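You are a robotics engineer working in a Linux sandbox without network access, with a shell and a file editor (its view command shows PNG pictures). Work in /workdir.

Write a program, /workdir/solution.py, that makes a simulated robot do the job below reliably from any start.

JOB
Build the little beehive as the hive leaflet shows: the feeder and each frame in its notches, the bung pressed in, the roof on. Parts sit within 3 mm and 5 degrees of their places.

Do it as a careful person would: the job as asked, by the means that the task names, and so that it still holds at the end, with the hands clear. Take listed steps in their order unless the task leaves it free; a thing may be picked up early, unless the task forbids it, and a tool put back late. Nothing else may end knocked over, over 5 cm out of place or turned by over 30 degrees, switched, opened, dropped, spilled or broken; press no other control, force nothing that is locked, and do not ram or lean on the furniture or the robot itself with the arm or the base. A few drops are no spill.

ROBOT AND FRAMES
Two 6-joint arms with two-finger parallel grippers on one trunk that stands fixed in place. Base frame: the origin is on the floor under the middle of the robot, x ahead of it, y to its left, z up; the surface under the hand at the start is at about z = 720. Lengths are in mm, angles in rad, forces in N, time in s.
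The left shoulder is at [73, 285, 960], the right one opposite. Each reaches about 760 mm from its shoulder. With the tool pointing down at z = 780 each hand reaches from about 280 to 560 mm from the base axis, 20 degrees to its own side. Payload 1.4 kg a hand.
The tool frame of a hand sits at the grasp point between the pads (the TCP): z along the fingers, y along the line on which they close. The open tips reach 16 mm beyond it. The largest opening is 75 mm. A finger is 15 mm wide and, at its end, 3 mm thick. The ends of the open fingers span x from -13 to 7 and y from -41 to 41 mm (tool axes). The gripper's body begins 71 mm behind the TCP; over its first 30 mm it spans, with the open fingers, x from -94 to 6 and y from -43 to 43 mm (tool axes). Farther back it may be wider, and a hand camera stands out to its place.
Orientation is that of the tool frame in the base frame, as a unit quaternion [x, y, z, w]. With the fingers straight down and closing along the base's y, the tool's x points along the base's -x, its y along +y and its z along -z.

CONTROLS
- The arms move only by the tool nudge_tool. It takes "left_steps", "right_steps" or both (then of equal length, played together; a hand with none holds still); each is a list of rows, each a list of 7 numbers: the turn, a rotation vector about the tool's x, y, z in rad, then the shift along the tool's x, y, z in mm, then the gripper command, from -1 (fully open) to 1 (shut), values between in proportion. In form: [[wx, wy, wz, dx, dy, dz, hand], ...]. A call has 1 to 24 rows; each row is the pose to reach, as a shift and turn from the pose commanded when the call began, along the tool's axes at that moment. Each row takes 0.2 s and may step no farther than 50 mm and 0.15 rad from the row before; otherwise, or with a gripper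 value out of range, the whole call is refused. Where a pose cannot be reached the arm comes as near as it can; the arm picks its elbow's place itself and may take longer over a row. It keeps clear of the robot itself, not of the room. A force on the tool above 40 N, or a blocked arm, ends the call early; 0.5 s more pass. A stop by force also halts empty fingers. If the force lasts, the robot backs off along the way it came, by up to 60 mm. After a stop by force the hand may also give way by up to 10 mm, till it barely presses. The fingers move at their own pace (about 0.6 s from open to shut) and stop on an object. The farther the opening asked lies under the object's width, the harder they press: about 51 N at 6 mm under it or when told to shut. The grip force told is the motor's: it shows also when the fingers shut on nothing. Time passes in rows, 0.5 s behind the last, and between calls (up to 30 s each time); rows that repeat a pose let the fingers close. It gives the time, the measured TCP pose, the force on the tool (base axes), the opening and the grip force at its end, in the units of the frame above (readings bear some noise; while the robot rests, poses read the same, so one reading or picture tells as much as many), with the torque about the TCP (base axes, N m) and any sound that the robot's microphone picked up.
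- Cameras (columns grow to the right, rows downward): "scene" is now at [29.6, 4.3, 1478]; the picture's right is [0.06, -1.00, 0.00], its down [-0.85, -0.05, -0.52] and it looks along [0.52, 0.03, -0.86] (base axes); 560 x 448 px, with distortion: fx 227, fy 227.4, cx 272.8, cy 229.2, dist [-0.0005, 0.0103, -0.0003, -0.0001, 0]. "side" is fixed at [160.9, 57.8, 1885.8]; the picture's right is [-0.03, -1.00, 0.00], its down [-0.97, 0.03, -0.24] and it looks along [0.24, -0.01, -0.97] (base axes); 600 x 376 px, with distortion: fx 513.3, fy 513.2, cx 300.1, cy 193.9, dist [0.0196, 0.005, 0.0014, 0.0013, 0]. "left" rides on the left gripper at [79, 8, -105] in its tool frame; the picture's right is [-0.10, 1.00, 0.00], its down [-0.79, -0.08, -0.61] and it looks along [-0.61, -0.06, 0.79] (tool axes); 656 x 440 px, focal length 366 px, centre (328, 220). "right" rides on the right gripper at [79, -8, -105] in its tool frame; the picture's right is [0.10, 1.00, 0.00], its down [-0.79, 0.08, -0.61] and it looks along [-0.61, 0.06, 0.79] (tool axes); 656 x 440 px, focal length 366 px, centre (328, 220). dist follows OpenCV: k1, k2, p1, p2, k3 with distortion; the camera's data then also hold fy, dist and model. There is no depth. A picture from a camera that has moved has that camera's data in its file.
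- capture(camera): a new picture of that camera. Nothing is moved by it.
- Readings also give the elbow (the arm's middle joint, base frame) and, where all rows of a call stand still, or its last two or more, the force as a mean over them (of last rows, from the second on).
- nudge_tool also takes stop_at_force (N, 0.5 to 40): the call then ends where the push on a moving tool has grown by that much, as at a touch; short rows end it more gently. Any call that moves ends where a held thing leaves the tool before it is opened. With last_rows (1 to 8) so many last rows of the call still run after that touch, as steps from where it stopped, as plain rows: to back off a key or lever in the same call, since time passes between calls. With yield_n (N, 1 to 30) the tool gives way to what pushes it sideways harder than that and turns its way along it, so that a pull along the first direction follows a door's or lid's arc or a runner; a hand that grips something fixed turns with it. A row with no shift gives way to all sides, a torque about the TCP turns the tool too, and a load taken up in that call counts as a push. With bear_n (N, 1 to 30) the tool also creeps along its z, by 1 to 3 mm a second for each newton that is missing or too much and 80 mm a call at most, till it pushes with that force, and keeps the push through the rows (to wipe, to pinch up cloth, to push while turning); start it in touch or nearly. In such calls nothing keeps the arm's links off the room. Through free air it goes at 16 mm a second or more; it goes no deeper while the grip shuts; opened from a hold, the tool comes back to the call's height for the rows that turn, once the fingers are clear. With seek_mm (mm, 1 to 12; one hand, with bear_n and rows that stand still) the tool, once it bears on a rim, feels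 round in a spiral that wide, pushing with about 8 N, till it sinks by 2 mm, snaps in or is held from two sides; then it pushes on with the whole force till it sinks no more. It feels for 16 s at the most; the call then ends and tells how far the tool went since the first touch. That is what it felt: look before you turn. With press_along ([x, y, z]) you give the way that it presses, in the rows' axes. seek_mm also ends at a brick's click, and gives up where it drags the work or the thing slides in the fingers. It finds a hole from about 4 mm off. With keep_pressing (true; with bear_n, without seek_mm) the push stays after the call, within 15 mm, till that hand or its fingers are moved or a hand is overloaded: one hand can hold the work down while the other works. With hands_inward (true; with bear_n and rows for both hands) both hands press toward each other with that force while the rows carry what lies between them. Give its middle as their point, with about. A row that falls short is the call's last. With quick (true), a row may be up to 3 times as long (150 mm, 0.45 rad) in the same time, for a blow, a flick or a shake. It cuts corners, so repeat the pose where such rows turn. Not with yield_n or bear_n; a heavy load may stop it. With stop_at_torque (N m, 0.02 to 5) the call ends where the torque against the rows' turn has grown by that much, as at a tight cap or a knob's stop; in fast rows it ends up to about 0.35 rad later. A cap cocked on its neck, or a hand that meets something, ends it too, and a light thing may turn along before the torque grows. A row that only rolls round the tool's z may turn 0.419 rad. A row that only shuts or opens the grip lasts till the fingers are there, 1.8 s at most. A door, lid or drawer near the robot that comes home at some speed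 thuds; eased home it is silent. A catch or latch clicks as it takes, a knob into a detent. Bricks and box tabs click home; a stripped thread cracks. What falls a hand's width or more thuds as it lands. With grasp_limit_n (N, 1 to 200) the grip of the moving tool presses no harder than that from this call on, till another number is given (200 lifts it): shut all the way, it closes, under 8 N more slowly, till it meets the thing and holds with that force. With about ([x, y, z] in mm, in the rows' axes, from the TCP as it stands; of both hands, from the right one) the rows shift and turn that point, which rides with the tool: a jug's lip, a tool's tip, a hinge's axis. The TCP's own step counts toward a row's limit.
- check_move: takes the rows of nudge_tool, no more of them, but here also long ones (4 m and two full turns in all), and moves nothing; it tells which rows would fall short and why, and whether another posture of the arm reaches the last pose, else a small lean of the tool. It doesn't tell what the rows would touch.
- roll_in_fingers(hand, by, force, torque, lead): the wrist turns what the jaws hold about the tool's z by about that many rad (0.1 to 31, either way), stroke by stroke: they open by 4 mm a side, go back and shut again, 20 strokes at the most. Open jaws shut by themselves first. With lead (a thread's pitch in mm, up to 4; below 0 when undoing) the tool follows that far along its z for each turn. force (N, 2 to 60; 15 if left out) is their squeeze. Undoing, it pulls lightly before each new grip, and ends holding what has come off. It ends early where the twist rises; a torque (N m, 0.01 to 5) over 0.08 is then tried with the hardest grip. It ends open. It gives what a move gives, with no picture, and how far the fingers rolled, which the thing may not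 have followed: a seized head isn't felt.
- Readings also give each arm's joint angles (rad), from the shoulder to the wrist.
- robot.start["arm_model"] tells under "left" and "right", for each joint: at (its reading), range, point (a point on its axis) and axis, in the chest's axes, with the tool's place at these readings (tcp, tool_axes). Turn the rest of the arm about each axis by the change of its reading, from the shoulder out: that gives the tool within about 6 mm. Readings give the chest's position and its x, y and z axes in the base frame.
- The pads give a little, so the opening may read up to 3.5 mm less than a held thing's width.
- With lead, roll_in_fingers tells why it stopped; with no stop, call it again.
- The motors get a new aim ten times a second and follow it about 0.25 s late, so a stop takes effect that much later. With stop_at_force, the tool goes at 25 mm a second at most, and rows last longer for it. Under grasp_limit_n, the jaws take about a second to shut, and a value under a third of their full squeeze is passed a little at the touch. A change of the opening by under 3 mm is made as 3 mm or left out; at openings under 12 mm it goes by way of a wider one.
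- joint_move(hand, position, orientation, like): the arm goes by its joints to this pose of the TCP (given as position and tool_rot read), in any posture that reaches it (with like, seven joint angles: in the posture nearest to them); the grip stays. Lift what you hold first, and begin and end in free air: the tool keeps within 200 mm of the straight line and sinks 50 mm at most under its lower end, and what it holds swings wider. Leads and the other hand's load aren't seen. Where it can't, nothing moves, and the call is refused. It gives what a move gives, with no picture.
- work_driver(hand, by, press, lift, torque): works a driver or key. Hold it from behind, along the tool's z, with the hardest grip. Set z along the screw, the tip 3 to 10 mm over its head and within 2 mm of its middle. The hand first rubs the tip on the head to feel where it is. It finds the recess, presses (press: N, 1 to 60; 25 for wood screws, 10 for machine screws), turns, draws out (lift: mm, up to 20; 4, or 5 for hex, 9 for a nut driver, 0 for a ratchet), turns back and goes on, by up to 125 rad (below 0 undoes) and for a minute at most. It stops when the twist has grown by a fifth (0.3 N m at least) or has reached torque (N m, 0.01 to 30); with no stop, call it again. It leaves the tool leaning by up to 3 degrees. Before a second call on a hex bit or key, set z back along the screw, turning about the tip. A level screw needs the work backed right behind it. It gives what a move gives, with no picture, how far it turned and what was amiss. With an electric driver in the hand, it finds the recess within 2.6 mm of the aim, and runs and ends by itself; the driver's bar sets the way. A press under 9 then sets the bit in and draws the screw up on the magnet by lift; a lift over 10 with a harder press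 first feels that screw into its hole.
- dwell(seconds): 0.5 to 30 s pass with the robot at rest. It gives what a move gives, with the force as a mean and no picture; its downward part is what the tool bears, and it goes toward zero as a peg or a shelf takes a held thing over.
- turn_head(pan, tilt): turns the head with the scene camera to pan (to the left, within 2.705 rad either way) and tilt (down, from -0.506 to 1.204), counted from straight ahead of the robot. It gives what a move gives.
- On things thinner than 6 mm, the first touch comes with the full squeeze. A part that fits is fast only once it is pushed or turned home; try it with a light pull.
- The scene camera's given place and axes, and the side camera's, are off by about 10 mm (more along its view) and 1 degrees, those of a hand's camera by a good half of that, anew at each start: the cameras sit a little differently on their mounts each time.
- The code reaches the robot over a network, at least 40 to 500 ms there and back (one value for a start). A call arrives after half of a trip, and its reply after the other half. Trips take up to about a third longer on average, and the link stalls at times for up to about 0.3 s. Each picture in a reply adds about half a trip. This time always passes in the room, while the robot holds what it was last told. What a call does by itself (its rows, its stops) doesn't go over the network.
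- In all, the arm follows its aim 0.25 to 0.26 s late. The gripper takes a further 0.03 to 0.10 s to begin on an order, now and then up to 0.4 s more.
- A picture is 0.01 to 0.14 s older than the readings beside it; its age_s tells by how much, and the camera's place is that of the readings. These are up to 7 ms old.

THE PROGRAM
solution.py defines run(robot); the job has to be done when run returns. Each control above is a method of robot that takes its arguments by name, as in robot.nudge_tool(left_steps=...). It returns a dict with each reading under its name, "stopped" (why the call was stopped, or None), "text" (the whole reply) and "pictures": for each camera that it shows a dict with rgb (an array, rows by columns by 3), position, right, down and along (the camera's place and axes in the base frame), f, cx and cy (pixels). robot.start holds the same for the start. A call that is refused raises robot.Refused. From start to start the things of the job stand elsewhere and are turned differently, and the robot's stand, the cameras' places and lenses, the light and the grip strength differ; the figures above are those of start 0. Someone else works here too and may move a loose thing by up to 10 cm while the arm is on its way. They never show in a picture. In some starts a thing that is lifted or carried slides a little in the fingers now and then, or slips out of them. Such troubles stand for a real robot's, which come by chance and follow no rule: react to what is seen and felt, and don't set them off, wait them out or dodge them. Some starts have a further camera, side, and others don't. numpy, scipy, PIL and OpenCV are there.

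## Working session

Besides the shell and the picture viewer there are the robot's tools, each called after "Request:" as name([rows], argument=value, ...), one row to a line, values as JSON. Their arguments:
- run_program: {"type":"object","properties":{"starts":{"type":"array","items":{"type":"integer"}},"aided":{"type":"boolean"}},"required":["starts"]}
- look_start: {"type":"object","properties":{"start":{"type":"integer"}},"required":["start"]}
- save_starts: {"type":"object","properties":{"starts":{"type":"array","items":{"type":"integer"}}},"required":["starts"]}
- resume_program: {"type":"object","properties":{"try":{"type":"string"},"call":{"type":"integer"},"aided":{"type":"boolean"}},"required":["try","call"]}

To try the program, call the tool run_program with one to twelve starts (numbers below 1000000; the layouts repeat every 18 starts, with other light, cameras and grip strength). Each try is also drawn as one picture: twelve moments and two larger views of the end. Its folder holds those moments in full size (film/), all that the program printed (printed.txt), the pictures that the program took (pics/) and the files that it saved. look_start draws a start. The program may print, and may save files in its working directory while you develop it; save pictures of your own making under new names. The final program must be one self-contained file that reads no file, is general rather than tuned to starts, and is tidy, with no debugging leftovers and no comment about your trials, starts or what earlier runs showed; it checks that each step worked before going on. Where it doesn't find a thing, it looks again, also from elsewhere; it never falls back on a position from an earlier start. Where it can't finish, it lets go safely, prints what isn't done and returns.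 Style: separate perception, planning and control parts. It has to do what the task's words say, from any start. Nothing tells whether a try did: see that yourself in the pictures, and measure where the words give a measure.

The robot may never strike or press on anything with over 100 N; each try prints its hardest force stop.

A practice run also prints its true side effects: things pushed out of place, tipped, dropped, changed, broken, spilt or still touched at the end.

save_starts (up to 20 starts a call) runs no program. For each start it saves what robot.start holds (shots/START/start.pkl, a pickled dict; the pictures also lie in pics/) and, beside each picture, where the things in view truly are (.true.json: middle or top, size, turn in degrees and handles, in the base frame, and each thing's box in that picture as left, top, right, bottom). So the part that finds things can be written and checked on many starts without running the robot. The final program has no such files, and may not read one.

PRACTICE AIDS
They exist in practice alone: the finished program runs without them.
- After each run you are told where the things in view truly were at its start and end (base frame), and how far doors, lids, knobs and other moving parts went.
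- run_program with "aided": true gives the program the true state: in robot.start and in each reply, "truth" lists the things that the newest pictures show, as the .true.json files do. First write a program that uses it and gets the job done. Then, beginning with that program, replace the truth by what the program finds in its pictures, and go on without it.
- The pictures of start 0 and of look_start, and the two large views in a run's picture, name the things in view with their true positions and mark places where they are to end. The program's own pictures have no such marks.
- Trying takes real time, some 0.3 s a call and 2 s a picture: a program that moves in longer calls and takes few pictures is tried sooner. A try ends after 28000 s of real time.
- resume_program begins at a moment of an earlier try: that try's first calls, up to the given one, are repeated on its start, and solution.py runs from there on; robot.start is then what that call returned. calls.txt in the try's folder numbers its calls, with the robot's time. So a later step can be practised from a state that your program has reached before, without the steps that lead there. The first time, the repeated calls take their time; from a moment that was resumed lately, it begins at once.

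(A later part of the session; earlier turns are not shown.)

```bash
cd /workdir; cat src/l_scout.py src/m_hands.py
```

```text
# ======================================================================================
# Control II: taking the cameras round to find the parts
# ======================================================================================

# Corners of each hand's side of the table, from the middle of the hive's floor.
ZONES = {"left": ((-230, 190), (220, 520)), "right": ((-250, -610), (190, -70))}
HOMES = {"crown": "right", "feeder": "right", "slide": "right", "bung": "right", "box": "left", "roof": "left"}
# Heights on the parts at which another part may come to lie.
TOPS = {"floor": (DECK,), "box": (BOX_HEIGHT,), "rack": (RACK_LEDGE + 10,), "crown": (CROWN_THICKNESS, CROWN_HEIGHT), "roof": (46,)}


def middle_of(world, name):
    return apply(world.pose(name), part_of(name).body.middle)


def around(point, reach):
    return point[:2] - reach, point[:2] + reach


def grid(low, high, z, step=35.0):
    xs, ys = (np.linspace(low[k], high[k], 2 + int((high[k] - low[k]) / step)) for k in (0, 1))
    return np.array([(x, y, z) for x in xs for y in ys])


def lying_poses(world, name, fallen_at=None):
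    """The ways a part may lie: on the table or a board, and after a fall also on the things round that place."""
    levels = {BOARD} if name == "stock" else {TABLE, BOARD}
    for other in world.holder if fallen_at is not None else ():
        body, T = part_of(other).body, world.pose(other)
        if other != name and body.distance(apply(inverse(T), np.array([[*fallen_at[:2], T[2, 3]]])), 99.0)[0] < 80:
            levels |= {8 * round((T[2, 3] + z) / 8) for z in TOPS.get(other.split()[0], ())}
    return [shift(z=z) @ rest for rest in part_of(name).rests for z in sorted(levels)]


def stands_out(sightings, lead):
    """Whether the best sighting fits well, and better than any other guess by a lead that grows with its size."""
    rival = max([s.weight for s in sightings if s.differs(sightings[0])] + [0])
    return bool(sightings) and sightings[0].rating > 0.58 and sightings[0].weight > rival + max(lead, 3) * (1 + rival / 400)


class Scout:
    def __init__(self, world, arms, eyes):
        self.world, self.arms, self.eyes = world, arms, eyes
        self.last_seen, self.last_rest, self.fallen = {}, {}, {}

    def place_camera(self, hand, wish):
        posture = viewpoint(self.world, hand, wish)
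        if posture is None:
            raise Mishap(f"the {hand} camera has no place to look from")
        self.arms.go(hand, posture, None if self.world.held(hand) else OPEN_WIDTH)

    def view_of(self, hand, wish):
        self.place_camera(hand, wish)
        picture = self.eyes.shoot(hand)
        self.eyes.see_landmark(hand, picture, wish.subjects)
        return View(self.world, hand, picture)

    def zone(self, hand):
        return [self.world.pose("floor")[:2, 3] + corner for corner in ZONES[hand]]

    def anchor(self, hand):
        """Finds the hive's floor, and learns from it how the hand and its camera truly stand."""
        world, known = self.world, "floor" in self.world.holder
        for k, guess in enumerate(((480, 20), (590, 0), (390, 20), (480, -60), (590, 70), (500, 120), (500, -120))):
            middle = world.pose("floor")[:2, 3] - (20, 0) if known else np.array(guess)
            points = grid(middle - (130, 170), middle + (130, 170), TABLE + DECK)
            self.place_camera(hand, Wish(points, 400, (0.45 + 0.1 * k, -0.2 * SIDE[hand], -1), ["floor"]))
            picture = self.eyes.shoot(hand)
            self.eyes.see_fingers(hand, picture)
            zone = around(middle, 90) if known else ((300, -200), (720, 200))
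            if self.eyes.spot(hand, picture, "floor", zone, 0.76 - 0.035 * k):
                return
        raise Mishap("the hive's floor is not to be seen")

    def find_hive(self, hand):
        """Finds the hive anew, by the uppermost of its large parts."""
        world, pile = self.world, self.world.pile("floor")
        top = [name for name in ("floor", "box", "crown") if name in pile][-1]
        middle = middle_of(world, top)
        for lean in (0.0, 0.4, -0.4):
            self.place_camera(hand, Wish(grid(*around(middle, 160), middle[2]), 420, (0.5, lean, -1), pile))
            picture = self.eyes.shoot(hand)
            self.eyes.see_landmark(hand, picture, pile)
            if self.eyes.spot(hand, picture, top, around(middle, 130), 0.58, pile):
                return
        raise Mishap("the hive is not to be seen")

    def open_table(self, zone):
        """Points just over the table, where a part could lie."""
        points = grid(*zone, BOARD + 8)
        return points[distances(points, scenery(self.world), 5.0) > 0]

    def next_view(self, hand, zone, views):
        """A view of that stretch of the zone which the views so far have shown least."""
        points = self.open_table(zone)
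        shown = np.reshape([view.shows(points) & (np.linalg.norm(points - view.eye, axis=1) < 600) for view in views],
                           (len(views), len(points)))
        weights = np.exp(-((points[:, None] - points) ** 2).sum(2) / (2 * 120.0 ** 2)) * 0.15 ** shown.sum(0)
        k = weights.sum(1).argmax()
        earlier = [unit(points[k] - view.eye) for view, showed in zip(views, shown[:, k]) if showed]
        slant = np.clip((points[k, 0] - 250) / 500, 0.1, 0.7)
        return self.view_of(hand, Wish(points, 370, (slant, 0, -1), (), earlier, np.sqrt(weights[k]) * weights[k] ** 0.3))

    def tour(self, hand, views, share):
        """Adds views of a hand's side of the table till they show so much of it."""
        zone, views = self.zone(hand), list(views)
        points = self.open_table(zone)
        while len(views) < 2 or len(views) < 5 and np.any([view.shows(points) for view in views], 0).mean() < share:
            views.append(self.next_view(hand, zone, views))
        return views

    def sight(self, name, views, zone, guesses=()):
        rests = lying_poses(self.world, name, self.fallen.get(name))
        return self.believe(name, search(views, name, rests, *zone, guesses))

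    def believe(self, name, sightings):
        """Believes the best of a part's sightings, if it is any good; gives them all."""
        self.world.forget(name)
        if sightings and sightings[0].rating > 0.5:
            best = sightings[0]
            doubt = best.covariance + doubt_about(part_of(name).body.middle, 2.5, 0.8)
            self.world.put(name, inverse(self.world.pose("floor")) @ best.T, doubt, on="floor")
        return sightings

    def settle(self, name, hand, views, zone, sightings):
        """Looks from ever new places till one sighting of a part stands out; tells if one does."""
        world, views, sights = self.world, list(views), []
        for _ in range(7):
            if stands_out(sightings, 15 - 4 * len(sights)):
                return True
            if name in world.holder and len(sights) < (4 if sightings[0].rating > 0.58 else 1):
                views.append(self.view_of(hand, Wish.of(world, name, 170 + part_of(name).body.radius, (1, 0, -1), sights)))
                sights.append(unit(middle_of(world, name) - views[-1].eye))
            else:
                zone, sights = self.zone(hand), []
                views.append(self.next_view(hand, zone, views))
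            sightings = self.sight(name, views[-7:], zone, [s.T for s in sightings[:3]])
        world.forget(name)
        return False

    def lose(self, name, fallen=False):
        self.last_seen[name] = middle_of(self.world, name)
        self.fallen[name] = self.last_seen[name] if fallen else None
        self.world.forget(name)

    def find(self, name):
        """Looks for a part round where it was last seen, then all over the table."""
        home = HOMES.get(name, "right")
        places = [(hand, self.zone(hand)) for hand in (home, OTHER[home])]
        if name in self.last_seen:
            point = self.last_seen[name]
            places.insert(0, ("left" if point[1] > 0 else "right", around(point, 140)))
        seat = SEATS[name]
        guesses = [self.last_rest[name]] if name in self.last_rest else []
        guesses += [self.world.pose(seat.base) @ seat.place] if self.fallen.get(name) is not None else []
        for hand, zone in places:
            self.arms.park(OTHER[hand])
            views = [self.next_view(hand, zone, [])]
            views.append(self.next_view(hand, zone, views))
            if self.settle(name, hand, views, zone, self.sight(name, views, zone, guesses)):
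                return
        raise Mishap(f"the {name} is not to be seen")

    def find_rack(self):
        """Finds the rack with its frames; gives the views of that side of the table."""
        world, zone = self.world, self.zone("right")
        middle = world.pose("floor")[:2, 3] + (-100, -300)
        points = np.vstack([grid(middle - (100, 160), middle + (100, 160), z, 50) for z in (BOARD, BOARD + 85)])
        for lean in (0.0, 0.4, -0.4):
            picture = self.view_of("right", Wish(points, 370, (0.6, lean, -0.8))).picture
            if self.eyes.spot("right", picture, "stock", zone, FAIR_FIT):
                break
        views = self.tour("right", [View(world, "right", picture)], 0.93)
        sightings = self.sight("stock", views, zone, [world.pose("stock")] if "stock" in world.holder else [])
        if not self.settle("stock", "right", views, zone, sightings):
            raise Mishap("the rack of frames is not to be seen")
        world.put("rack", pose(), spread(0.3, 0.05), on="stock")
        world.forget("stock")
        for name, y in zip(FRAMES, NOTCHES):
            world.put(name, shift(0, y, RACK_LEDGE), spread((1.5, 0.7, 0.3), 0.7), on="rack", holder="rack")
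        return views

    def survey(self):
        """Finds the floor, the rack and as many of the parts as show."""
        world = self.world
        for hand in SIDE:
            self.arms.park(hand)
        self.anchor("left")
        self.view_of("left", Wish(apply(world.pose("floor"), PARTS["floor"].body.corners), 300, (0.7, -0.3, -0.7)))
        views = {"left": self.tour("left", [], 0.8)}
        self.arms.park("left")
        self.anchor("right")
        views["right"] = self.find_rack()
        hung = {"feeder": [world.pose("rack") @ shift(0, NOTCHES[5], RACK_LEDGE)]}
        found = {name: self.sight(name, views[hand], self.zone(hand), hung.get(name, ())) for name, hand in HOMES.items()}
        world.surveyed = True
        for name, hand in HOMES.items():
            if not stands_out(found[name], 15):
                self.arms.park(OTHER[hand])
                self.settle(name, hand, views[hand], self.zone(hand), found[name])
        return True
# ======================================================================================
# Control III: taking, passing on and fitting parts
# ======================================================================================

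FINGERTIPS = np.array([(x, y, 15.0) for x in (-10, 5) for y in (-15, 15)])
BLOCKED = 4.5  # mm that a hand stays behind its goal when something is in its way
PUSHES = (2.2, 2.7, 3.2, 3.7, 4.2)  # kg with which a tight part is pressed home
# Where a part is aimed, beside its place, after it has been blocked so many times.
DODGES = [shift(x, y) for x, y in ((0, 0), (0, 0), (-1.5, 0), (1.5, 0), (0, 1.5), (0, -1.5), (-2.5, 0), (2.5, 0))]


class Handler:
    def __init__(self, world, arms, eyes, scout):
        self.world, self.arms, self.eyes, self.scout = world, arms, eyes, scout
        self.failed_grasps, self.refusals = collections.defaultdict(list), collections.Counter()

    def go_to(self, hand, tool, opening=None):
        posture, margin = Space.now(self.world, hand).solve(tool)
        if margin < -0.05:
            raise Mishap(f"the {hand} arm cannot reach its goal")
        self.arms.go(hand, posture, opening)

    def tool_for(self, name, T):
        """The pose of the hand that brings its part to T."""
        return T @ inverse(self.world.value[name])

    def back_off(self, hand):
        self.arms.line(hand, self.world.pose(hand) @ shift(z=-APPROACH))

    # ---- taking

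    def confirm(self, hand, name):
        """Looks at a part once more before it is taken; tells if it still lies where it was believed to."""
        world, before = self.world, self.world.pose(name)
        picture = self.eyes.shoot(hand)
        self.eyes.see_landmark(hand, picture, [name])
        if world.holder[name] in SIDE:
            if not self.eyes.see_held(hand, picture, name):
                raise Mishap(f"the {name} is not seen in the other hand")
            return True
        world.doubt(name, doubt_about(part_of(name).body.middle, 1.5, 1.0))
        if not self.eyes.see(hand, picture, name, GOOD_FIT, [[(name, lying_doubt(part_of(name), before, 6, 5))]]):
            views, zone = [View(world, hand, picture)], around(middle_of(world, name), 130)
            sightings = search(views, name, lying_poses(world, name), *zone, [before])
            if not sightings or sightings[0].rating < 0.5 or offset_of(name, sightings[0].T, before) > 6:
                self.scout.lose(name)
                self.scout.believe(name, sightings)
                self.scout.settle(name, hand, views, zone, sightings)
                return False
            self.eyes.see(hand, picture, name, 0.45)
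        return offset_of(name, world.pose(name), before) < 12

    def take(self, hand, name, grasp):
        """Grips a part; tells if it did, or if the part was found elsewhere and a new plan is needed."""
        world, arms, giver = self.world, self.arms, self.world.holder[name]
        self.go_to(hand, world.pose(name) @ grasp.coming @ shift(z=-APPROACH), grasp.opening)
        if abs(world.width[hand] - grasp.opening) > 2.5:
            arms.fingers(hand, grasp.opening)
        if not self.confirm(hand, name):
            return False
        self.failed_grasps[name].append((hand, grasp))
        tool = world.pose(name) @ grasp.coming
        back = -tool[:3, 2]
        arms.line_up(hand, tool @ shift(z=-min(grasp.depth + 4, APPROACH - 6)), back, FINGERTIPS, 2.0)
        for left in np.arange(0, grasp.depth - 5, 16)[::-1]:
            if not arms.feel(hand, tool @ shift(z=-left), back, FINGERTIPS, BLOCKED + 1):
                self.back_off(hand)
                raise Mishap(f"the {hand} fingers met something on their way to the {name}")
        arms.line_up(hand, tool, back, FINGERTIPS, 2.0, tries=2)
        arms.fingers(hand, 0)
        if grasp.askew:
            world.put(name, world.pose(name) @ turn("z", grasp.askew), doubt_about(grasp.T, 6, 3))
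        if not -4.5 < world.width[hand] - grasp.width < 3.5:
            arms.fingers(hand, grasp.opening)
            self.back_off(hand)
            world.doubt(name, doubt_about(grasp.T, 5, 5))
            raise Mishap(f"the {hand} fingers did not close on the {name} as they should")
        self.failed_grasps[name].pop()
        if giver in SIDE:
            arms.bear(giver, 0.0)
        else:
            self.scout.last_rest[name] = world.pose(name)
        world.hand_to(name, hand, doubt_about(grasp.T, (0.7, 4, 0.7), (4, 1.5, 4)))
        world.take_fact(hand, name, inverse(grasp.T), doubt_about(grasp.T, (20, 0.7, 20), (1, 20, 1)))
        world.doubt(name, doubt_about(grasp.T, 0, (0.6 * grasp.cant, 0, 0)))
        if giver in SIDE:
            arms.bear(hand, part_of(name).mass)
            arms.fingers(giver, min(world.width[giver] + 20, OPEN_WIDTH))
            self.back_off(giver)
        return True

    def check_load(self, hand, base=None):
        """Feels and looks how the held part lies in the fingers now, and where its base is; tells which was seen."""
        name = self.world.held(hand)
        if self.world.width[hand] < EMPTY:
            raise Mishap(f"the {name} has slipped out of the {hand} hand")
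        picture = self.eyes.shoot(hand)
        return base and self.eyes.see_base(hand, picture, base), self.eyes.see_held(hand, picture, name)

    def lift(self, hand, rise):
        """Takes the held part's weight and moves it by `rise`, out from among the things round it."""
        mass = part_of(self.world.held(hand)).mass
        self.arms.line(hand, pose(rise) @ self.world.pose(hand), step=14.0, weight=mass)
        self.check_load(hand)

    def get_clear(self, hand):
        """Lets a hand bear just the weight of its part, and lifts that part if it is on its way into its seat.
        A hand that should hold nothing lets go of what it has caught, and draws back from what it may touch."""
        name = self.world.held(hand)
        if name:
            beside, above, _ = misfit(self.world, name)
            rise = max(SEATS[name].hover[2, 3] - above, 0) * (beside < 25)
            self.arms.line(hand, shift(z=rise) @ self.world.pose(hand), step=14.0, weight=part_of(name).mass)
        else:
            self.world.bear(hand, 0.0)
            if self.arms.grip[hand] == 1 and self.world.width[hand] > EMPTY:
                self.arms.fingers(hand, min(self.world.width[hand] + 15, OPEN_WIDTH))
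            if self.arms.is_close(hand):
                self.arms.line(hand, self.world.pose(hand) @ shift(z=-25))

    # ---- letting go

    def release(self, hand, opening, holder, doubt):
        world = self.world
        self.arms.bear(hand, 0.0)
        world.hand_to(world.held(hand), holder, doubt)
        self.arms.fingers(hand, opening)
        world.strain(hand, False)
        self.back_off(hand)

    def set_down(self, hand, grasp, stop):
        """Puts the held part down on the way, to be taken anew."""
        name = self.world.held(hand)
        self.go_to(hand, self.tool_for(name, stop.clear))
        self.check_load(hand)
        self.arms.line(hand, self.tool_for(name, shift(z=8) @ stop.T))
        self.arms.line(hand, self.tool_for(name, shift(z=-2) @ stop.T), step=5.0, touching=True)
        self.arms.bear(hand, -TOUCH)
        self.release(hand, grasp.opening, None, doubt_about(part_of(name).body.middle, 2, 2))

    # ---- working with the shut fingertips

    def hover(self, name, poke):
        """Shuts the fingers in free air, and brings them over their spot on a part."""
        hand, tool = poke.hand, poke.tool(self.world.pose(name))
        if self.arms.is_close(hand):
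            self.arms.park(hand)
        self.arms.fingers(hand, 0)
        if self.world.width[hand] > EMPTY:
            raise Mishap(f"something is between the {hand} fingers")
        self.arms.make_way(OTHER[hand], np.array([tool, shift(z=POKE_HEIGHT) @ tool]))
        self.go_to(hand, shift(z=POKE_HEIGHT) @ tool)

    def touch(self, name, poke):
        """Sets the shut fingertips down on their spot."""
        tool = poke.tool(self.world.pose(name))
        self.arms.line_up(poke.hand, shift(z=9) @ tool, UP, FINGERTIP[None], 1.5)
        self.arms.line(poke.hand, shift(z=-2) @ tool, step=6.0, touching=True)
        self.arms.bear(poke.hand, -2 * TOUCH)

    def rise(self, hand):
        self.arms.bear(hand, 0.0)
        self.arms.line(hand, shift(z=POKE_HEIGHT) @ self.world.pose(hand))

    def drag(self, name, poke):
        """Draws a part that no grasp reaches into the open, where it is looked for anew."""
        world = self.world
        self.hover(name, poke)
        if self.confirm(poke.hand, name):
            self.touch(name, poke)
            self.arms.bear(poke.hand, -poke.weight)
            self.arms.glide(poke.hand, poke.shifts)
            world.put(name, pose(poke.shifts[-1]) @ world.pose(name), spread(10, 10))
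            self.scout.last_rest[name] = world.pose(name)
            self.rise(poke.hand)
            self.scout.lose(name)

    def press_in(self, name):
        """Presses a part that lies in its seat home, ever harder; tells if it was heard to snap in."""
        poke = plan_poke(self.world, name, top_of(self.world, name))
        if poke is None:
            raise Mishap(f"no hand can press on the {name}")
        self.hover(name, poke)
        for weight in PUSHES:
            picture = self.eyes.shoot(poke.hand)
            self.eyes.see_base(poke.hand, picture, SEATS[name].base)
            if self.eyes.see(poke.hand, picture, name, 0.5) is False:
                self.scout.lose(name, fallen=True)
                raise Mishap(f"the {name} is not seen in its place")
            self.touch(name, poke)
            self.arms.push(poke.hand, weight)
            self.rise(poke.hand)
            if self.arms.snapped:
                return True
        return False

    # ---- fitting

    def post_watcher(self, hand, name, tools):
        """Sets the free hand's camera where it sees the held part and its seat together; tells if it could."""
        world, seat, watcher = self.world, SEATS[name], OTHER[hand]
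        body, place = part_of(name).body, world.pose(seat.base) @ seat.place
        corners = itertools.product(*np.c_[body.low, body.high][:2], (seat.watched - 25, seat.watched + 40))
        postures = Space(world, hand, ()).solve(np.array(tools))[0]
        wish = Wish(apply(place, np.array(list(corners))), 150 + body.radius, (0.7, 0.5 * SIDE[hand], -0.6),
                    world.pile("floor") + [name], avoid=[body for q in postures for body in arm_bodies(world, hand, q)])
        try:
            self.scout.place_camera(watcher, wish)
        except Mishap:
            return False
        return True

    def look_at_seat(self, hand, watched, first=False):
        name = self.world.held(hand)
        base = SEATS[name].base
        seen = [self.check_load(hand, base)]
        if watched:
            picture = self.eyes.shoot(OTHER[hand])
            seen.append((self.eyes.see_base(OTHER[hand], picture, base), self.eyes.see_held(OTHER[hand], picture, name)))
            if first and self.eyes.is_turned_round(OTHER[hand], picture, name):
                raise Mishap(f"the {name} is held the wrong way round")
        base_seen, part_seen = zip(*seen)
        if False in base_seen and not any(base_seen):
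            raise Astray(f"the {base} is not where it was")
        if False in part_seen and not any(part_seen):
            raise Adrift(f"the {name} is not seen in the {hand} hand")

    def feel_way_in(self, hand, tools, points):
        """Moves through tool poses that may bring a touch; tells if nothing blocked the way."""
        return all(self.arms.feel(hand, tool, UP, points, BLOCKED + 2 * (tool is tools[-1])) for tool in tools)

    def install(self, hand, grasp, stop):
        """Brings the held part into its place and lets it go there."""
        world, arms, name = self.world, self.arms, self.world.held(hand)
        seat, part = SEATS[name], part_of(name)
        facing = inverse(world.pose(seat.base) @ seat.place) @ stop.T

        def tool(offset):
            return self.tool_for(name, world.pose(seat.base) @ seat.place @ offset @ facing)

        def corners():
            return apply(world.value[name], part.body.corners)

        self.go_to(hand, tool(seat.hover))
        watched = self.post_watcher(hand, name, [tool(pose()), tool(pose()) @ shift(z=-APPROACH - 15), tool(seat.hover)])
        self.look_at_seat(hand, watched, first=True)
        arms.line_up(hand, tool(seat.hover), UP, corners(), 1.8 if seat.lead_in else 3.5)
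        if not self.feel_way_in(hand, [tool(offset) for offset in seat.lead_in], corners()):
            raise Mishap(f"the {name} met something on its way into the {seat.base}")
        blocks = 0
        for attempt in range(len(DODGES)):
            entry, *steps = [DODGES[blocks] @ offset for offset in (seat.entry, *seat.steps[:-1])] + seat.steps[-1:]
            world.strain(hand, False)
            arms.line(hand, tool(entry), step=14.0, weight=part.mass)
            self.look_at_seat(hand, watched)
            arms.line_up(hand, tool(entry), UP, corners(), seat.play)
            if not self.feel_way_in(hand, [tool(step) for step in steps], corners()):
                blocks += 1
                continue
            arms.bear(hand, -TOUCH)
            world.strain(hand, True)
            self.look_at_seat(hand, watched)
            if is_seated(world, name, (0.12 * attempt - 0.4 * seat.limits[0], part.body.radius / 50 - 0.6, 0)):
                self.release(hand, grasp.opening, seat.base, doubt_about(part.body.middle, 1.2, 1.0))
                return
        self.refusals[name] += 1
        raise (Mishap if self.refusals[name] % 2 else Adrift)(f"the {name} did not go into its place")
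```

```bash
cd /workdir; cat src/n_job.py; cat stats.py; cat mock.py; cat show.py; cat dev_seed.py dev_cap.py
```

```text
# ======================================================================================
# The job
# ======================================================================================

MOST_MISHAPS, MOST_STEPS = 6, 24


class Builder:
    def __init__(self, robot):
        self.world = World()
        self.arms, self.eyes = Arms(robot, self.world), Eyes(robot, self.world)
        self.scout = Scout(self.world, self.arms, self.eyes)
        self.handler = Handler(self.world, self.arms, self.eyes, self.scout)

    def advance(self, name):
        """Does the next thing that a part needs, from where it is now; tells if it is then fitted."""
        world, seat = self.world, SEATS[name]
        if seat.proud and self.arms.snapped:
            return True
        if name not in world.holder:
            self.scout.find(name)
        if world.holder[name] not in SIDE and is_seated(world, name, 2.0):
            world.hand_to(name, seat.base, spread(0.2, 0.1))
            if self.inspect(name) and (not seat.proud or self.handler.press_in(name)):
                return True
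        legs = plan_legs(world, name, self.handler.failed_grasps[name])
        if legs:
            self.carry(name, legs)
        else:
            self.make_room(name)
        return False

    def make_room(self, name):
        """Where a part has no way to its seat, it is drawn into the open, or the arms may come closer to the trunk."""
        world, held = self.world, self.world.holder[name] in SIDE
        worth_dragging = not held and (world.cramped or not is_graspable(world, name, world.pose(name)))
        poke = worth_dragging and plan_drag(world, name)
        if poke:
            self.handler.drag(name, poke)
        elif not world.cramped:
            world.cramped = True
        elif held:
            raise Adrift(f"the {name} cannot be brought to its place as it is held")
        else:
            self.scout.lose(name)
            raise Mishap(f"the {name} is out of reach")

    def carry(self, name, legs):
        """Does the first thing on a part's way: takes it, passes it on, sets it down or puts it in its place."""
        world, handler = self.world, self.handler
        hand, grasp, start, end = legs[0]
        tools = np.array([start.T, end.T, end.clear]) @ grasp.T
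        self.arms.make_way(OTHER[hand], np.vstack([tools, tools @ shift(z=-APPROACH)]))
        if world.holder[name] != hand:
            if handler.take(hand, name, grasp):
                handler.lift(hand, start.clear[:3, 3] - start.T[:3, 3])
        elif len(legs) == 1:
            handler.install(hand, grasp, end)
        elif end.in_air:
            handler.go_to(hand, end.T @ grasp.T)
            handler.check_load(hand)
            if handler.take(legs[1].hand, name, legs[1].grasp):
                handler.check_load(legs[1].hand)
        else:
            handler.set_down(hand, grasp, end)

    def inspect(self, name):
        """Tells if a part is seen to sit in its place; in doubt, it is looked at from further places."""
        world, seat, middle = self.world, SEATS[name], middle_of(self.world, name)

        def look(hand):
            picture = self.eyes.shoot(hand)
            self.eyes.see_base(hand, picture, seat.base)
            seen = self.eyes.see(hand, picture, name, doubts=[[(name, doubt_about(part_of(name).body.middle, 4, 4))]])
            if seen and seat.loose and misfit(world, name)[1] < SEATED:
                world.take_fact(seat.base, name, seat.place, spread((50, 50, 0.3), (0.1, 0.1, 20)))
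            return seen

        away = {hand: np.linalg.norm(world.pose(hand)[:3, 3] - middle) for hand in SIDE}
        seen, hand = [look(hand) for hand in SIDE if away[hand] < 300], min(SIDE, key=away.get)
        for lean in (-0.5 * SIDE[hand], 0.5 * SIDE[hand]):
            unsure = seat.loose and world.sideways_doubt(seat.base, name) > 0.45
            if unsure or not any(seen) or not is_seated(world, name, -0.5):
                direction = (1, lean, -0.6 if name in ("box", "slide", "crown", "roof") else -2)
                self.scout.place_camera(hand, Wish.of(world, name, 170 + part_of(name).body.radius, direction))
                seen.append(look(hand))
        if not any(seen):
            self.scout.lose(name, fallen=True)
            raise Mishap(f"the {name} is not seen in its place")
        return is_seated(world, name)

    def put_away(self, hand):
        """Lays the held part down gently."""
        leg = plan_put_away(self.world, self.world.held(hand))
        if leg is None:
            raise Mishap(f"there is no room to lay the {self.world.held(hand)} down")
        self.arms.park(OTHER[hand])
        self.handler.set_down(hand, leg.grasp, leg.end)

    def recover(self, mishap):
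        """Brings the beliefs in line with what went wrong, and the arms into free air."""
        world = self.world
        for hand in SIDE:
            world.strain(hand, False)
            if world.held(hand):
                self.arms.fingers(hand, 0)
                if world.width[hand] < EMPTY:
                    self.scout.lose(world.held(hand), fallen=True)
            self.handler.get_clear(hand)
        free, busy = sorted(SIDE, key=lambda hand: bool(world.held(hand)))
        self.arms.park(free)
        if isinstance(mishap, Astray) or not world.held(busy):
            self.arms.park(busy)
        if isinstance(mishap, Astray):
            self.scout.find_hive(free)
        elif isinstance(mishap, Adrift) and world.held(busy):
            name = world.held(busy)
            self.put_away(busy)
            self.scout.lose(name)

    def keep_at(self, step):
        """Repeats a step till it tells that it is done, and recovers from its mishaps; tells if it got done."""
        mishaps, pending = 0, None
        for _ in range(MOST_STEPS):
            try:
                if pending:
                    self.recover(pending)
                pending = None
                if step():
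                    return True
            except (Mishap, ArithmeticError, LookupError, ValueError) as mishap:
                print(f"Trouble: {mishap}.")
                mishaps, pending = mishaps + 1, mishap
                if mishaps == MOST_MISHAPS:
                    break
        return False

    def fit(self, name):
        """Does one step of the leaflet; tells if it got done. A part that was pressed on may have shifted."""
        self.arms.snapped, self.world.cramped, seat = False, False, SEATS[name]
        fitted = self.keep_at(lambda: self.advance(name))
        if fitted and seat.proud:
            self.world.doubt(seat.base, spread((2, 2, 0), (0, 0, 1)))
            return self.fit(seat.base)
        return fitted

    def build(self):
        """Goes through the leaflet; gives the parts that were not fitted."""
        left = list(SEATS)
        if self.keep_at(self.scout.survey):
            while left and self.fit(left[0]):
                left.pop(0)
        return left

    def withdraw(self):
        """Lays down whatever is still held, and takes the hands clear."""
        for hand in SIDE:
            if self.world.held(hand):
                self.put_away(hand)
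        for hand in SIDE:
            self.arms.park(hand)
        return True


def run(robot):
    builder = Builder(robot)
    left = builder.build()
    if not builder.keep_at(builder.withdraw):
        print("The hands could not be taken clear.")
    print("Not fitted: " + ", ".join(left) + "." if left else "The hive is built.")
import sys,re,glob
for d in sorted(glob.glob('runs/%s_start*'%sys.argv[1]),key=lambda d:int(d.split('start')[1])):
    out=[];cur=None;t='?'
    for l in open(d+'/log.txt'):
        m=re.match(r'PLAN (\w+(?: \d)?) ',l)
        if m and m[1]!=cur: cur=m[1]; out.append(' '+cur.replace('frame ','f')+':')
        if l.startswith('  feel'): out.append('+' if 'True' in l else '-')
        if l.startswith('PRINT Trouble'): out.append('!')
        if l.startswith('  fingers') and l.split()[2]=='0': out.append('g')
        if 'heard: ' in l: out.append('<'+re.search(r"heard: ([a-z, ]+)",l)[1]+'>')
        m=re.match(r'shot (\d+) .* t (\d+) real (\d+)',l)
        if m: t='shots %s t %s real %s'%m.groups()
    print(d.split('/')[1],t,'\n  ',''.join(out))
    if len(sys.argv)>2:
        for l in open(d+'/log.txt'):
            if l.startswith('PRINT'): print('      ',l[6:130].rstrip())
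# offline logic test: kinematic robot, perception faked from the truth.  mock.py layout[,..] [parts..]
import sys,os,pickle,time,glob,traceback
for f in sorted(glob.glob('/workdir/src/*.py')): exec(compile(open(f).read(),f,'exec'))
np.set_printoptions(precision=1,suppress=True,linewidth=200)
TRUE=pickle.load(open('/workdir/v/truth18.pkl','rb')); VERB=os.environ.get('V')
def say(*a):
    if VERB: print('   ',*a,flush=True)
class Mock:
    class Refused(Exception): pass
    def __init__(s,i):
        s.rng=r=np.random.default_rng(i); s.P={k:v.copy() for k,v in TRUE[i%18].items() if k!='stock'}; s.t=0; s.calls=0
        for n in s.P:   # rest on whatever is below
            if n in('slide','roof','crown','feeder','bung','box') and not (n=='feeder' and s.P[n][2,3]>803):
                low=apply(s.P[n],part_of(n).body.corners)[:,2].min(); s.P[n][2,3]+=max(0,720-low)
        s.off={h:r.normal(size=6)*np.radians([1,1,1.2,1.8,1.8,1.8]) for h in SIDE}; s.base={h:shoulder(h)@from_twist(r.normal(size=6)*[4,4,3,.006,.006,.006]) for h in SIDE}
        s.mount={h:CAMERA_MOUNT[h]@from_twist(r.normal(size=6)*[3,3,3,.008,.008,.008]) for h in SIDE}
        s.told={'left':shift(274,13,984)@DOWN,'right':shift(286,-270,1022)@DOWN}; s.cmd=dict(s.told); s.w={h:75.0 for h in SIDE}; s.hold={}; s.hits={}; s.kg={}
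        s.start=s.reply(None)
    def links(s,h,told=None):
        q=joint_angles(shoulder(h),s.told[h] if told is None else told)
        return link_poses(s.base[h],q+s.off[h]+FLEX*gravity_torques(link_poses(shoulder(h),q),*(s.world.load[h] if hasattr(s,'world') else ())))
    def reply(s,stopped):
        r=dict(t=s.t,stopped=stopped,text='',pictures={})
        for h in SIDE: r.update({h+'_position':s.told[h][:3,3].copy(),h+'_tool_rot':Rotation.from_matrix(s.told[h][:3,:3]).as_quat(),h+'_width':s.w[h],h+'_force':[0,0,0],h+'_grasp_force':50.0*(h in s.hold)})
        return r
    def extent(s,h,T):
        back,front=-9,5; pts=np.array([(x,y,z) for x,z in ((0,13),(0,8),(-8,6),(3,4),(-8,0)) for y in np.arange(-s.w[h]/2-.01,s.w[h]/2+.2,.2)]); best=None
        for n,P in s.P.items():
            if n in('rack','floor'): continue
            loc=apply(inverse(P)@T,pts); ins=np.min([so.depth(loc) for so in part_of(n).body.solids],0)<0
            if ins.any() and (best is None or ins.sum()>best[0]): best=(ins.sum(),n,pts[ins,1].min(),pts[ins,1].max())
        return best
    def nudge_tool(s,left_steps=None,right_steps=None,**o):
        s.calls+=1; h='left' if left_steps else 'right'; rows=left_steps or right_steps; C=s.cmd[h]; last=pose(); stopped=None
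        assert 1<=len(rows)<=24
        for v in rows:
            D=from_twist(np.r_[v[3:6],v[:3]]); mm,deg=gap(last,D); assert mm<=50 and deg<=8.59,(mm,deg); last=D; s.t+=.2
            q=joint_angles(shoulder(h),C@D); qc=np.clip(q,JOINT_LOW,JOINT_HIGH); T=link_poses(shoulder(h),qc)[-1]; s.cmd[h]=T
            if gap(T,C@D)[0]>8: s.hits['limit '+h]=round(max(s.hits.get('limit '+h,0),gap(T,C@D)[0]))
            qe=qc; ld=s.world.load[h]
            if h in s.hold:
                ramp=min(1,(rows.index(v)+1)/min(len(rows),3)); k=s.kg.get(h,0); ld=(k+(max(ld[0],0)-k)*ramp,ld[1])
            if v is rows[-1]: s.kg[h]=max(ld[0],0)
            for _ in range(4 if ld else 0): LL=link_poses(shoulder(h),qe); qe=qc+(gravity_torques(LL,*ld)-gravity_torques(LL))/STIFFNESS
            T=link_poses(shoulder(h),qe+s.rng.normal(size=6)*.0007-np.clip(qe-joint_angles(shoulder(h),s.told[h]),-FRICTION,FRICTION))[-1]
            L=s.links(h,T); held=s.hold.get(h,(None,))[0]; both=held and s.hold.get(OTHER[h],(None,))[0]==held
            if held and not both:
                P=L[-1]@s.hold[h][1]; pts=apply(P,part_of(held).skin); old=apply(s.P[held],part_of(held).skin)
                seat=SEATS.get(held); floor=719.5
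                if seat:
                    S=s.P[seat.base]@seat.place; e=apply(s.P[held],part_of(held).body.middle)-apply(S,part_of(held).body.middle)
                    if np.hypot(*e[:2])<9: floor=apply(S,part_of(held).skin)[:,2].min()-.3
                if pts[:,2].min()<floor and pts[:,2].min()<old[:,2].min():
                    k=np.clip((old[:,2].min()-floor)/(old[:,2].min()-pts[:,2].min()),0,1); T=blend(s.told[h],T,k); L=s.links(h,T); P=L[-1]@s.hold[h][1]; stopped='touch' if o else None
                s.P[held]=P
                for n,Q in s.P.items():
                    if n!=held and not(held=='roof' and n not in('floor','rack')) and not(held=='bung' and n=='crown'):
                        d=distances(pts,[(part_of(n).body,Q)],5.0).min()
                        if d<-3.1: s.hits[f'{held}>{n}']=round(min(s.hits.get(f'{held}>{n}',0),d),1); say('HIT',held,n,d,'call',s.calls,(inverse(Q)@P)[:3,3],[f.name for f in traceback.extract_stack()[2:-3]][4:])
            s.told[h]=T
            balls=arm_balls(round(s.w[h])); pts=np.einsum('nij,nj->ni',L[balls[:,0].astype(int)][:,:3,:3],balls[:,1:4])+L[balls[:,0].astype(int)][:,:3,3]
            Lo=s.links(OTHER[h])
            for n,B in [(n,[(part_of(n).body,Q)]) for n,Q in s.P.items() if n!=held]+[('table',[(TABLE_TOP,pose())]),('around',[(SURROUNDINGS,s.P['floor'])]),('arm',[(gripper_body(round(s.w[OTHER[h]])),Lo[-1])]+[(b,Lo[k]) for k,b in LINK_BODIES])]:
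                d=(distances(pts,B,balls[:,4]+5)-balls[:,4]).min()
                if d<-1 and n!='bung': s.hits[f'{h[0]}>{n}']=round(min(s.hits.get(f'{h[0]}>{n}',0),d),1); say('HIT',h,n,d,'call',s.calls,[f.name for f in traceback.extract_stack()[2:-3]])
            want=(1-v[6])*37.5
            if want>s.w[h]+1:
                s.hold.pop(h,None); s.w[h]=want
            elif h not in s.hold and want<s.w[h]-1:
                e=s.extent(h,L[-1])
                if e and want<e[3]-e[2]:
                    G=inverse(L[-1])@s.P[e[1]]; k=np.argmax(np.abs(G[1,:3])); ax=G[:3,k]*np.sign(G[1,k])
                    if e[1]!='bung': G=from_twist(np.r_[0,0,0,np.cross(ax,Y)])@G
                    G=shift(y=-(e[2]+e[3])/2)@G; s.hold[h]=(e[1],G); s.P[e[1]]=L[-1]@G; s.w[h]=min(75.,e[3]-e[2]+8); e2=s.extent(h,L[-1]); s.w[h]=e2[3]-e2[2] if e2 and e2[1]==e[1] else e[3]-e[2]
                else: s.w[h]=want
            if stopped: break
        s.t+=.7
        return s.reply(stopped)
    def capture(s,camera):
        s.calls+=1; C=s.told[camera]@CAMERA_MOUNT[camera]
        return dict(pictures={camera:dict(rgb=np.zeros((440,656,3),np.uint8),f=366,cx=328,cy=220,position=C[:3,3],right=C[:3,0],down=C[:3,1],along=C[:3,2],
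            true=(inverse(s.links(camera)[-1]@s.mount[camera]),{k:v.copy() for k,v in s.P.items()},inverse(s.mount[camera])))})
_init=Picture.__init__
def init(s,d): _init(s,d); s.true=d['true']
Picture.__init__=init
def candidates(p,body):
    back,P,tool=p.true
    return [back@T@A for n,T in {**P,'stock':P['rack']}.items() if part_of(n).body is body for A in part_of(n).alike] or [tool]
def fit_body(p,body,T,cov,screens=()):
    G=min(candidates(p,body),key=lambda G:gap(G,T)[0]+2*gap(G,T)[1]); o=Outline(p,body,T,screens); v=to_twist(inverse(T)@G)
    if len(o)<8: return Match(T)
    if v@np.linalg.solve(cov+spread(.7,.3),v)>40: return Match(T,np.zeros((10,10)),np.zeros(10),.3,len(o),0)
    o=Outline(p,body,G,screens); J=o.jacobian(G)[1]; hits=np.bincount(body.edge[o.index])[body.edge[o.index]]; w=.6/(.5+.08*hits); e=np.random.normal(size=len(o))*.4
    return Match(G,J.T@(J*w[:,None]),J.T@(w*e),.85,len(o),1)
def search(views,name,rests,low,high,guesses=(),fits=6):
    out=[]; part=part_of(name)
    for n in views[-1].picture.true[1]:
        if part_of(n) is not part_of('rack' if name=='stock' else name): continue
        best=max(views,key=lambda v:len(Outline(v.picture,part.body,v.picture.true[0]@v.picture.true[1][n],v.arms))); G=best.picture.true[0]@views[-1].picture.true[1][n]
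        m=fit_body(best.picture,part.body,G,spread(1,1),best.arms); T=best.camera@G
        if m.count>25 and (np.array(low)-90<T[:2,3]).all() and (T[:2,3]<np.array(high)+90).all() and not is_taken(views[0].world,name,T):
            x=Sighting(name,T,doubt_about(part.body.middle,1.5,1)); x.hits,x.count,x.match=.85*m.count,m.count,m; out.append(x)
    return out
_plan=plan_legs
def plan_legs(w,n,*a,**k):
    t=time.time(); L=_plan(w,n,*a,**k); txt=L and ' '.join('%s%s(w%d t%d%s)'%(l.hand[0],'~'*l.end.in_air,l.grasp.width,tilt_of(l.end.T@l.grasp.T@DOWN),(' a%d'%l.grasp.askew if l.grasp.askew else '')+' m%d'%(100*Space(w,l.hand,()).solve(np.array([l.start.T,l.end.T,l.end.clear])@l.grasp.T)[1].min())) for l in L)
    say('PLAN',n,txt,'%.1fs'%(time.time()-t)); PL.update({n:txt} if not PL.get(n) else {}); return L
_bi=Builder.__init__
def bi(s,r): _bi(s,r); r.world=s.world
Builder.__init__=bi
_print=print; MSG=[]
def print(*a,**k):
    if VERB: _print(*a,**k)
    elif not k: MSG.append(' '.join(map(str,a)))
def _push(s,h,kg): s.snapped=kg>2.5; say('push',h,kg,'tilt %d'%tilt_of(s.world.pose(h)@DOWN),s.world.posture(h),sag(s.world.posture(h),1.0)*100)
Arms.push=_push
_glide=Arms.glide
def glide(s,h,tools):
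    m=s.robot; tip=apply(m.links(h)[-1],FINGERTIP); n=min(m.P,key=lambda n:np.linalg.norm(apply(m.P[n],part_of(n).body.middle)-tip)); d=tools[-1]-(15*unit(tools[-1]) if n=='roof' else 0)
    MSG.append(f'drag {n} {d}'); _glide(s,h,tools); m.P[n]=pose(d)@m.P[n]
Arms.glide=glide
Eyes.is_turned_round=lambda *a: False
if os.environ.get('PRE'): exec(open(os.environ['PRE']).read())
if __name__=='__main__':
    if sys.argv[2:]:
        for k in list(SEATS):
            if k not in sys.argv[2:]: del SEATS[k]
    for i in map(int,sys.argv[1].split(',')):
        PL={}; MSG.clear(); np.random.seed(i); m=Mock(i); t=time.time()
        try: run(m)
        except Exception: _print(traceback.format_exc()[-700:])
        bad={n:round(float(e)) for n,se in SEATS.items() if (e:=offset_of(n,m.P[n],m.P[se.base]@se.place))>3}
        _print(f'== {i} sim {m.t:.0f} cpu {time.time()-t:.0f} calls {m.calls} bad {bad} hits',{k:float(v) for k,v in m.hits.items()},'\n   ',{k:v for k,v in PL.items() if v is None or ') ' in v or ' a' in v or os.environ.get('ALL')},'\n   ',list(dict.fromkeys(MSG)),flush=True)
# show.py out cols scale run n...   : pictures with the belief after them (next shot's world is not used) drawn in
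from lib import *
out,cols,scale,run=sys.argv[1],int(sys.argv[2]),float(sys.argv[3]),sys.argv[4]; I=[];L=[]
for n in map(int,sys.argv[5:]):
    w,h,p=load(run,n); v=View(w,h,p)
    I.append(overlay(v,[] if os.environ.get('RAW') else [(k,v.back@w.pose(k)) for k in w.holder],scale)); L.append('%d %s'%(n,h))
cv2.imwrite('v/'+out+'.png',montage(I,cols,L,1.0))
# ---- development only (aided runs): seeds the parts from the truth, and fits only some of them
_TRUE=pickle.load(open('/workdir/v/truth18.pkl','rb')); _CFG={}; exec(open('/workdir/v/config.py').read(),_CFG)
def _layout(start):
    T={t['name']:np.array(t['middle'] if 'middle' in t else t['centre'],float) for t in start['truth']}
    key={'hive box':'box','hive roof':'roof','crown board':'crown','syrup feeder':'feeder','cork bung':'bung'}
    return int(np.argmin([sum(np.linalg.norm(T[k]-apply(P[n],PARTS[n].body.middle)) for k,n in key.items() if k in T) for P in _TRUE]))
_survey=Scout.survey; _TODO=[]; _bfit=Builder.fit
Builder.fit=lambda s,n: n not in _TODO or _bfit(s,n)
def _seeded(s):
    i=_layout(_R[0].start); P=_TRUE[i]; w=s.world; todo=_CFG['TODO'].get(i); log('LAYOUT',i,todo)
    _TODO[:]=todo or list(SEATS)
    if i in _CFG['SURVEY']: return _survey(s)
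    for h in SIDE: s.arms.park(h)
    w.put('floor',P['floor'],spread((3,3,.3),(.1,.1,1)))
    for n in ('rack','box','roof','crown','feeder','slide','bung'): w.put(n,P[n],doubt_about(PARTS[n].body.middle,3,1 if n=='rack' else 2.5))
    for n,y in zip(FRAMES,NOTCHES): w.put(n,shift(0,y,RACK_LEDGE),spread((1.5,.7,.3),.7),on='rack',holder='rack')
    w.surveyed=True
    s.anchor('right'); s.view_of('right',Wish(apply(P['rack'],PARTS['stock'].body.corners),370,(.6,0,-.8))); s.arms.park('right')
    s.anchor('left'); s.view_of('left',Wish(apply(P['box'],PARTS['box'].body.corners),350,(.6,0,-.8))); return True
Scout.survey=_seeded
_CAP[0]=620
```

```bash
cd /workdir; python stats.py 034 v | cut -c1-220; grep -n "PLAN\|PRINT" runs/034_start112/log.txt | cut -c1-170 | sed -n 1,120p
```

```text
034_start112 shots 227 t 1280 real 5941 
    box:g+ slide:!!!!!gg+ feeder:g+ f1:g+ f2:gg+ f3:g-+ f4:g+ f5:g+ crown:gg++++ bung:g++++++++!g+g<snap> crown:g+ roof:gg!gggg!gg
       Trouble: the slide is out of reach.
       Trouble: the slide is out of reach.
       Trouble: the slide is out of reach.
       Trouble: the slide is out of reach.
       Trouble: the slide is out of reach.
       Trouble: the bung did not go into its place.
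       Trouble: the left arm was stopped in row 3 (left hand): the arm was blocked (hand on something outside); the commanded pose
       Trouble: the left arm was stopped in row 3 (left hand): the arm was blocked (hand on something outside); the commanded pose
034_start115 shots 139 t 730 real 3550 
    box:g+ slide:gg+ feeder:g+ f1:gg+ f2:g+ f3:g+ f4:g+ f5:g+ crown:g+++ bung:g+g<snap> roof:g-+
       The hive is built.
034_start117 shots 127 t 673 real 3327 
    box:g+ slide:ggg+ feeder:g+ f1:g+ f2:g+ f3:g+ f4:g+ f5:g+ crown:g+ bung:g+g<snap> roof:g+
       The hive is built.
034_start120 shots 157 t 1034 real 4709 
    box:g!gg+ slide:ggg+ feeder:g+ f1:g!gg+ f2:gg+ f3:gg+ f4:g+ f5:g+ crown:g+ bung:g+g<snap> crown:g+ roof:g+
       Trouble: the left arm was stopped in row 4 (left hand): the held thing left the tool; the commanded pose is now the measured
       Trouble: the left arm was stopped in row 8 (left hand): the held thing left the tool; the commanded pose is now the measured
       The hive is built.
034_start121 shots 170 t 936 real 4814 
    box:g+ slide:ggg+ feeder:gg+ f1:g+ f2:gg+ f3:gg+ f4:g+ f5:g+ crown:g++g+++ bung:g+g<snap> crown:g+ roof:g+
       The hive is built.
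034_start122 shots 136 t 918 real 4543 
    box:g+ slide:gg+ feeder:g+ f1:gg+ f2:g+ f3:g+ f4:g+ f5:g+ crown:gg+ bung:g+g<snap> roof:g+
       The hive is built.
55:PLAN box ['l w13 t12 a0 @[-60.   0.  69.]']
62:PLAN box ['l w13 t12 a0 @[-60.   0.  69.]']
71:PLAN box ['l w13 t12 a0 @[-60.  -2.  68.]']
110:PLAN slide None
112:PLAN slide None
113:PRINT Trouble: the slide is out of reach.
127:PLAN slide None
128:PRINT Trouble: the slide is out of reach.
149:PLAN slide None
150:PRINT Trouble: the slide is out of reach.
173:PLAN slide None
174:PRINT Trouble: the slide is out of reach.
196:PLAN slide None
197:PRINT Trouble: the slide is out of reach.
215:PLAN slide ['r~ w66 t82 a0 @[ 3.  0. 38.]', 'l w18 t74 a0 @[-11.   0.  66.]']
224:PLAN slide ['r~ w66 t82 a0 @[ 3. -0. 39.]', 'l w18 t74 a0 @[-11.   0.  66.]']
239:PLAN slide ['l w18 t74 a0 @[-12.  -0.  66.]']
279:PLAN feeder ['r w18 t29 a0 @[-20.   0.   0.]']
290:PLAN feeder ['r w18 t29 a0 @[-21.   1.   1.]']
330:PLAN frame 1 ['l w18 t39 a0 @[-34.   0.   0.]']
341:PLAN frame 1 ['l w18 t39 a0 @[-33.  -0.   0.]']
381:PLAN frame 2 ['r w18 t0 a0 @[ 0.  0. -1.]', 'l w18 t39 a0 @[-0.  0.  0.]']
392:PLAN frame 2 ['r w18 t0 a0 @[-0.  0. -2.]', 'l w18 t39 a0 @[-0.  0.  0.]']
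400:PLAN frame 2 ['l w18 t39 a0 @[-0.  0.  0.]']
411:PLAN frame 2 ['l w18 t39 a0 @[ 0. -0. -1.]']
451:PLAN frame 3 ['r w18 t49 a0 @[-20.   0.   0.]']
462:PLAN frame 3 ['r w18 t50 a0 @[-19.  -0.   1.]']
510:PLAN frame 4 ['r w18 t49 a0 @[0. 0. 0.]']
520:PLAN frame 4 ['r w18 t50 a0 @[0. 0. 1.]']
560:PLAN frame 5 ['r w18 t39 a0 @[0. 0. 0.]']
570:PLAN frame 5 ['r w18 t39 a0 @[-0.  1. -0.]']
610:PLAN crown ['r w13 t39 a0 @[-15.   0.  20.]']
621:PLAN crown ['r w13 t39 a0 @[15.  0. 20.]', 'r w13 t49 a0 @[ 0.  0. 20.]']
631:PLAN crown ['r w13 t39 a0 @[14.  0. 21.]', 'r w13 t49 a0 @[ 0.  0. 20.]']
639:PLAN crown ['r w13 t49 a0 @[ 0.  0. 20.]']
650:PLAN crown ['r w13 t50 a0 @[-0.  0. 20.]']
743:PLAN bung ['r w31 t34 a0 @[ 0.  0. 20.]']
752:PLAN bung ['r w31 t35 a0 @[-1. -0. 20.]']
890:PRINT Trouble: the bung did not go into its place.
894:PLAN bung ['r w31 t41 a0 @[-2.  0. 19.]']
961:PLAN crown ['l w13 t39 a0 @[ 0.  0. 20.]']
971:PLAN crown ['l w13 t40 a0 @[-1. -0. 18.]']
1021:PLAN roof None
1027:PLAN roof None
1038:PRINT Trouble: the left arm was stopped in row 3 (left hand): the arm was blocked (hand on something outside); the commanded pose is now the measured one.
1042:PLAN roof None
1048:PLAN roof None
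1054:PLAN roof None
1068:PLAN roof None
1077:PRINT Trouble: the left arm was stopped in row 3 (left hand): the arm was blocked (hand on something outside); the commanded pose is now the measured one.
1080:PLAN roof None
1091:PLAN roof None
1109:PLAN roof ['l~ w15 t45 a0 @[ 0.  0. 57.]', 'r w46 t89 a0 @[78.  0. 23.]']
```

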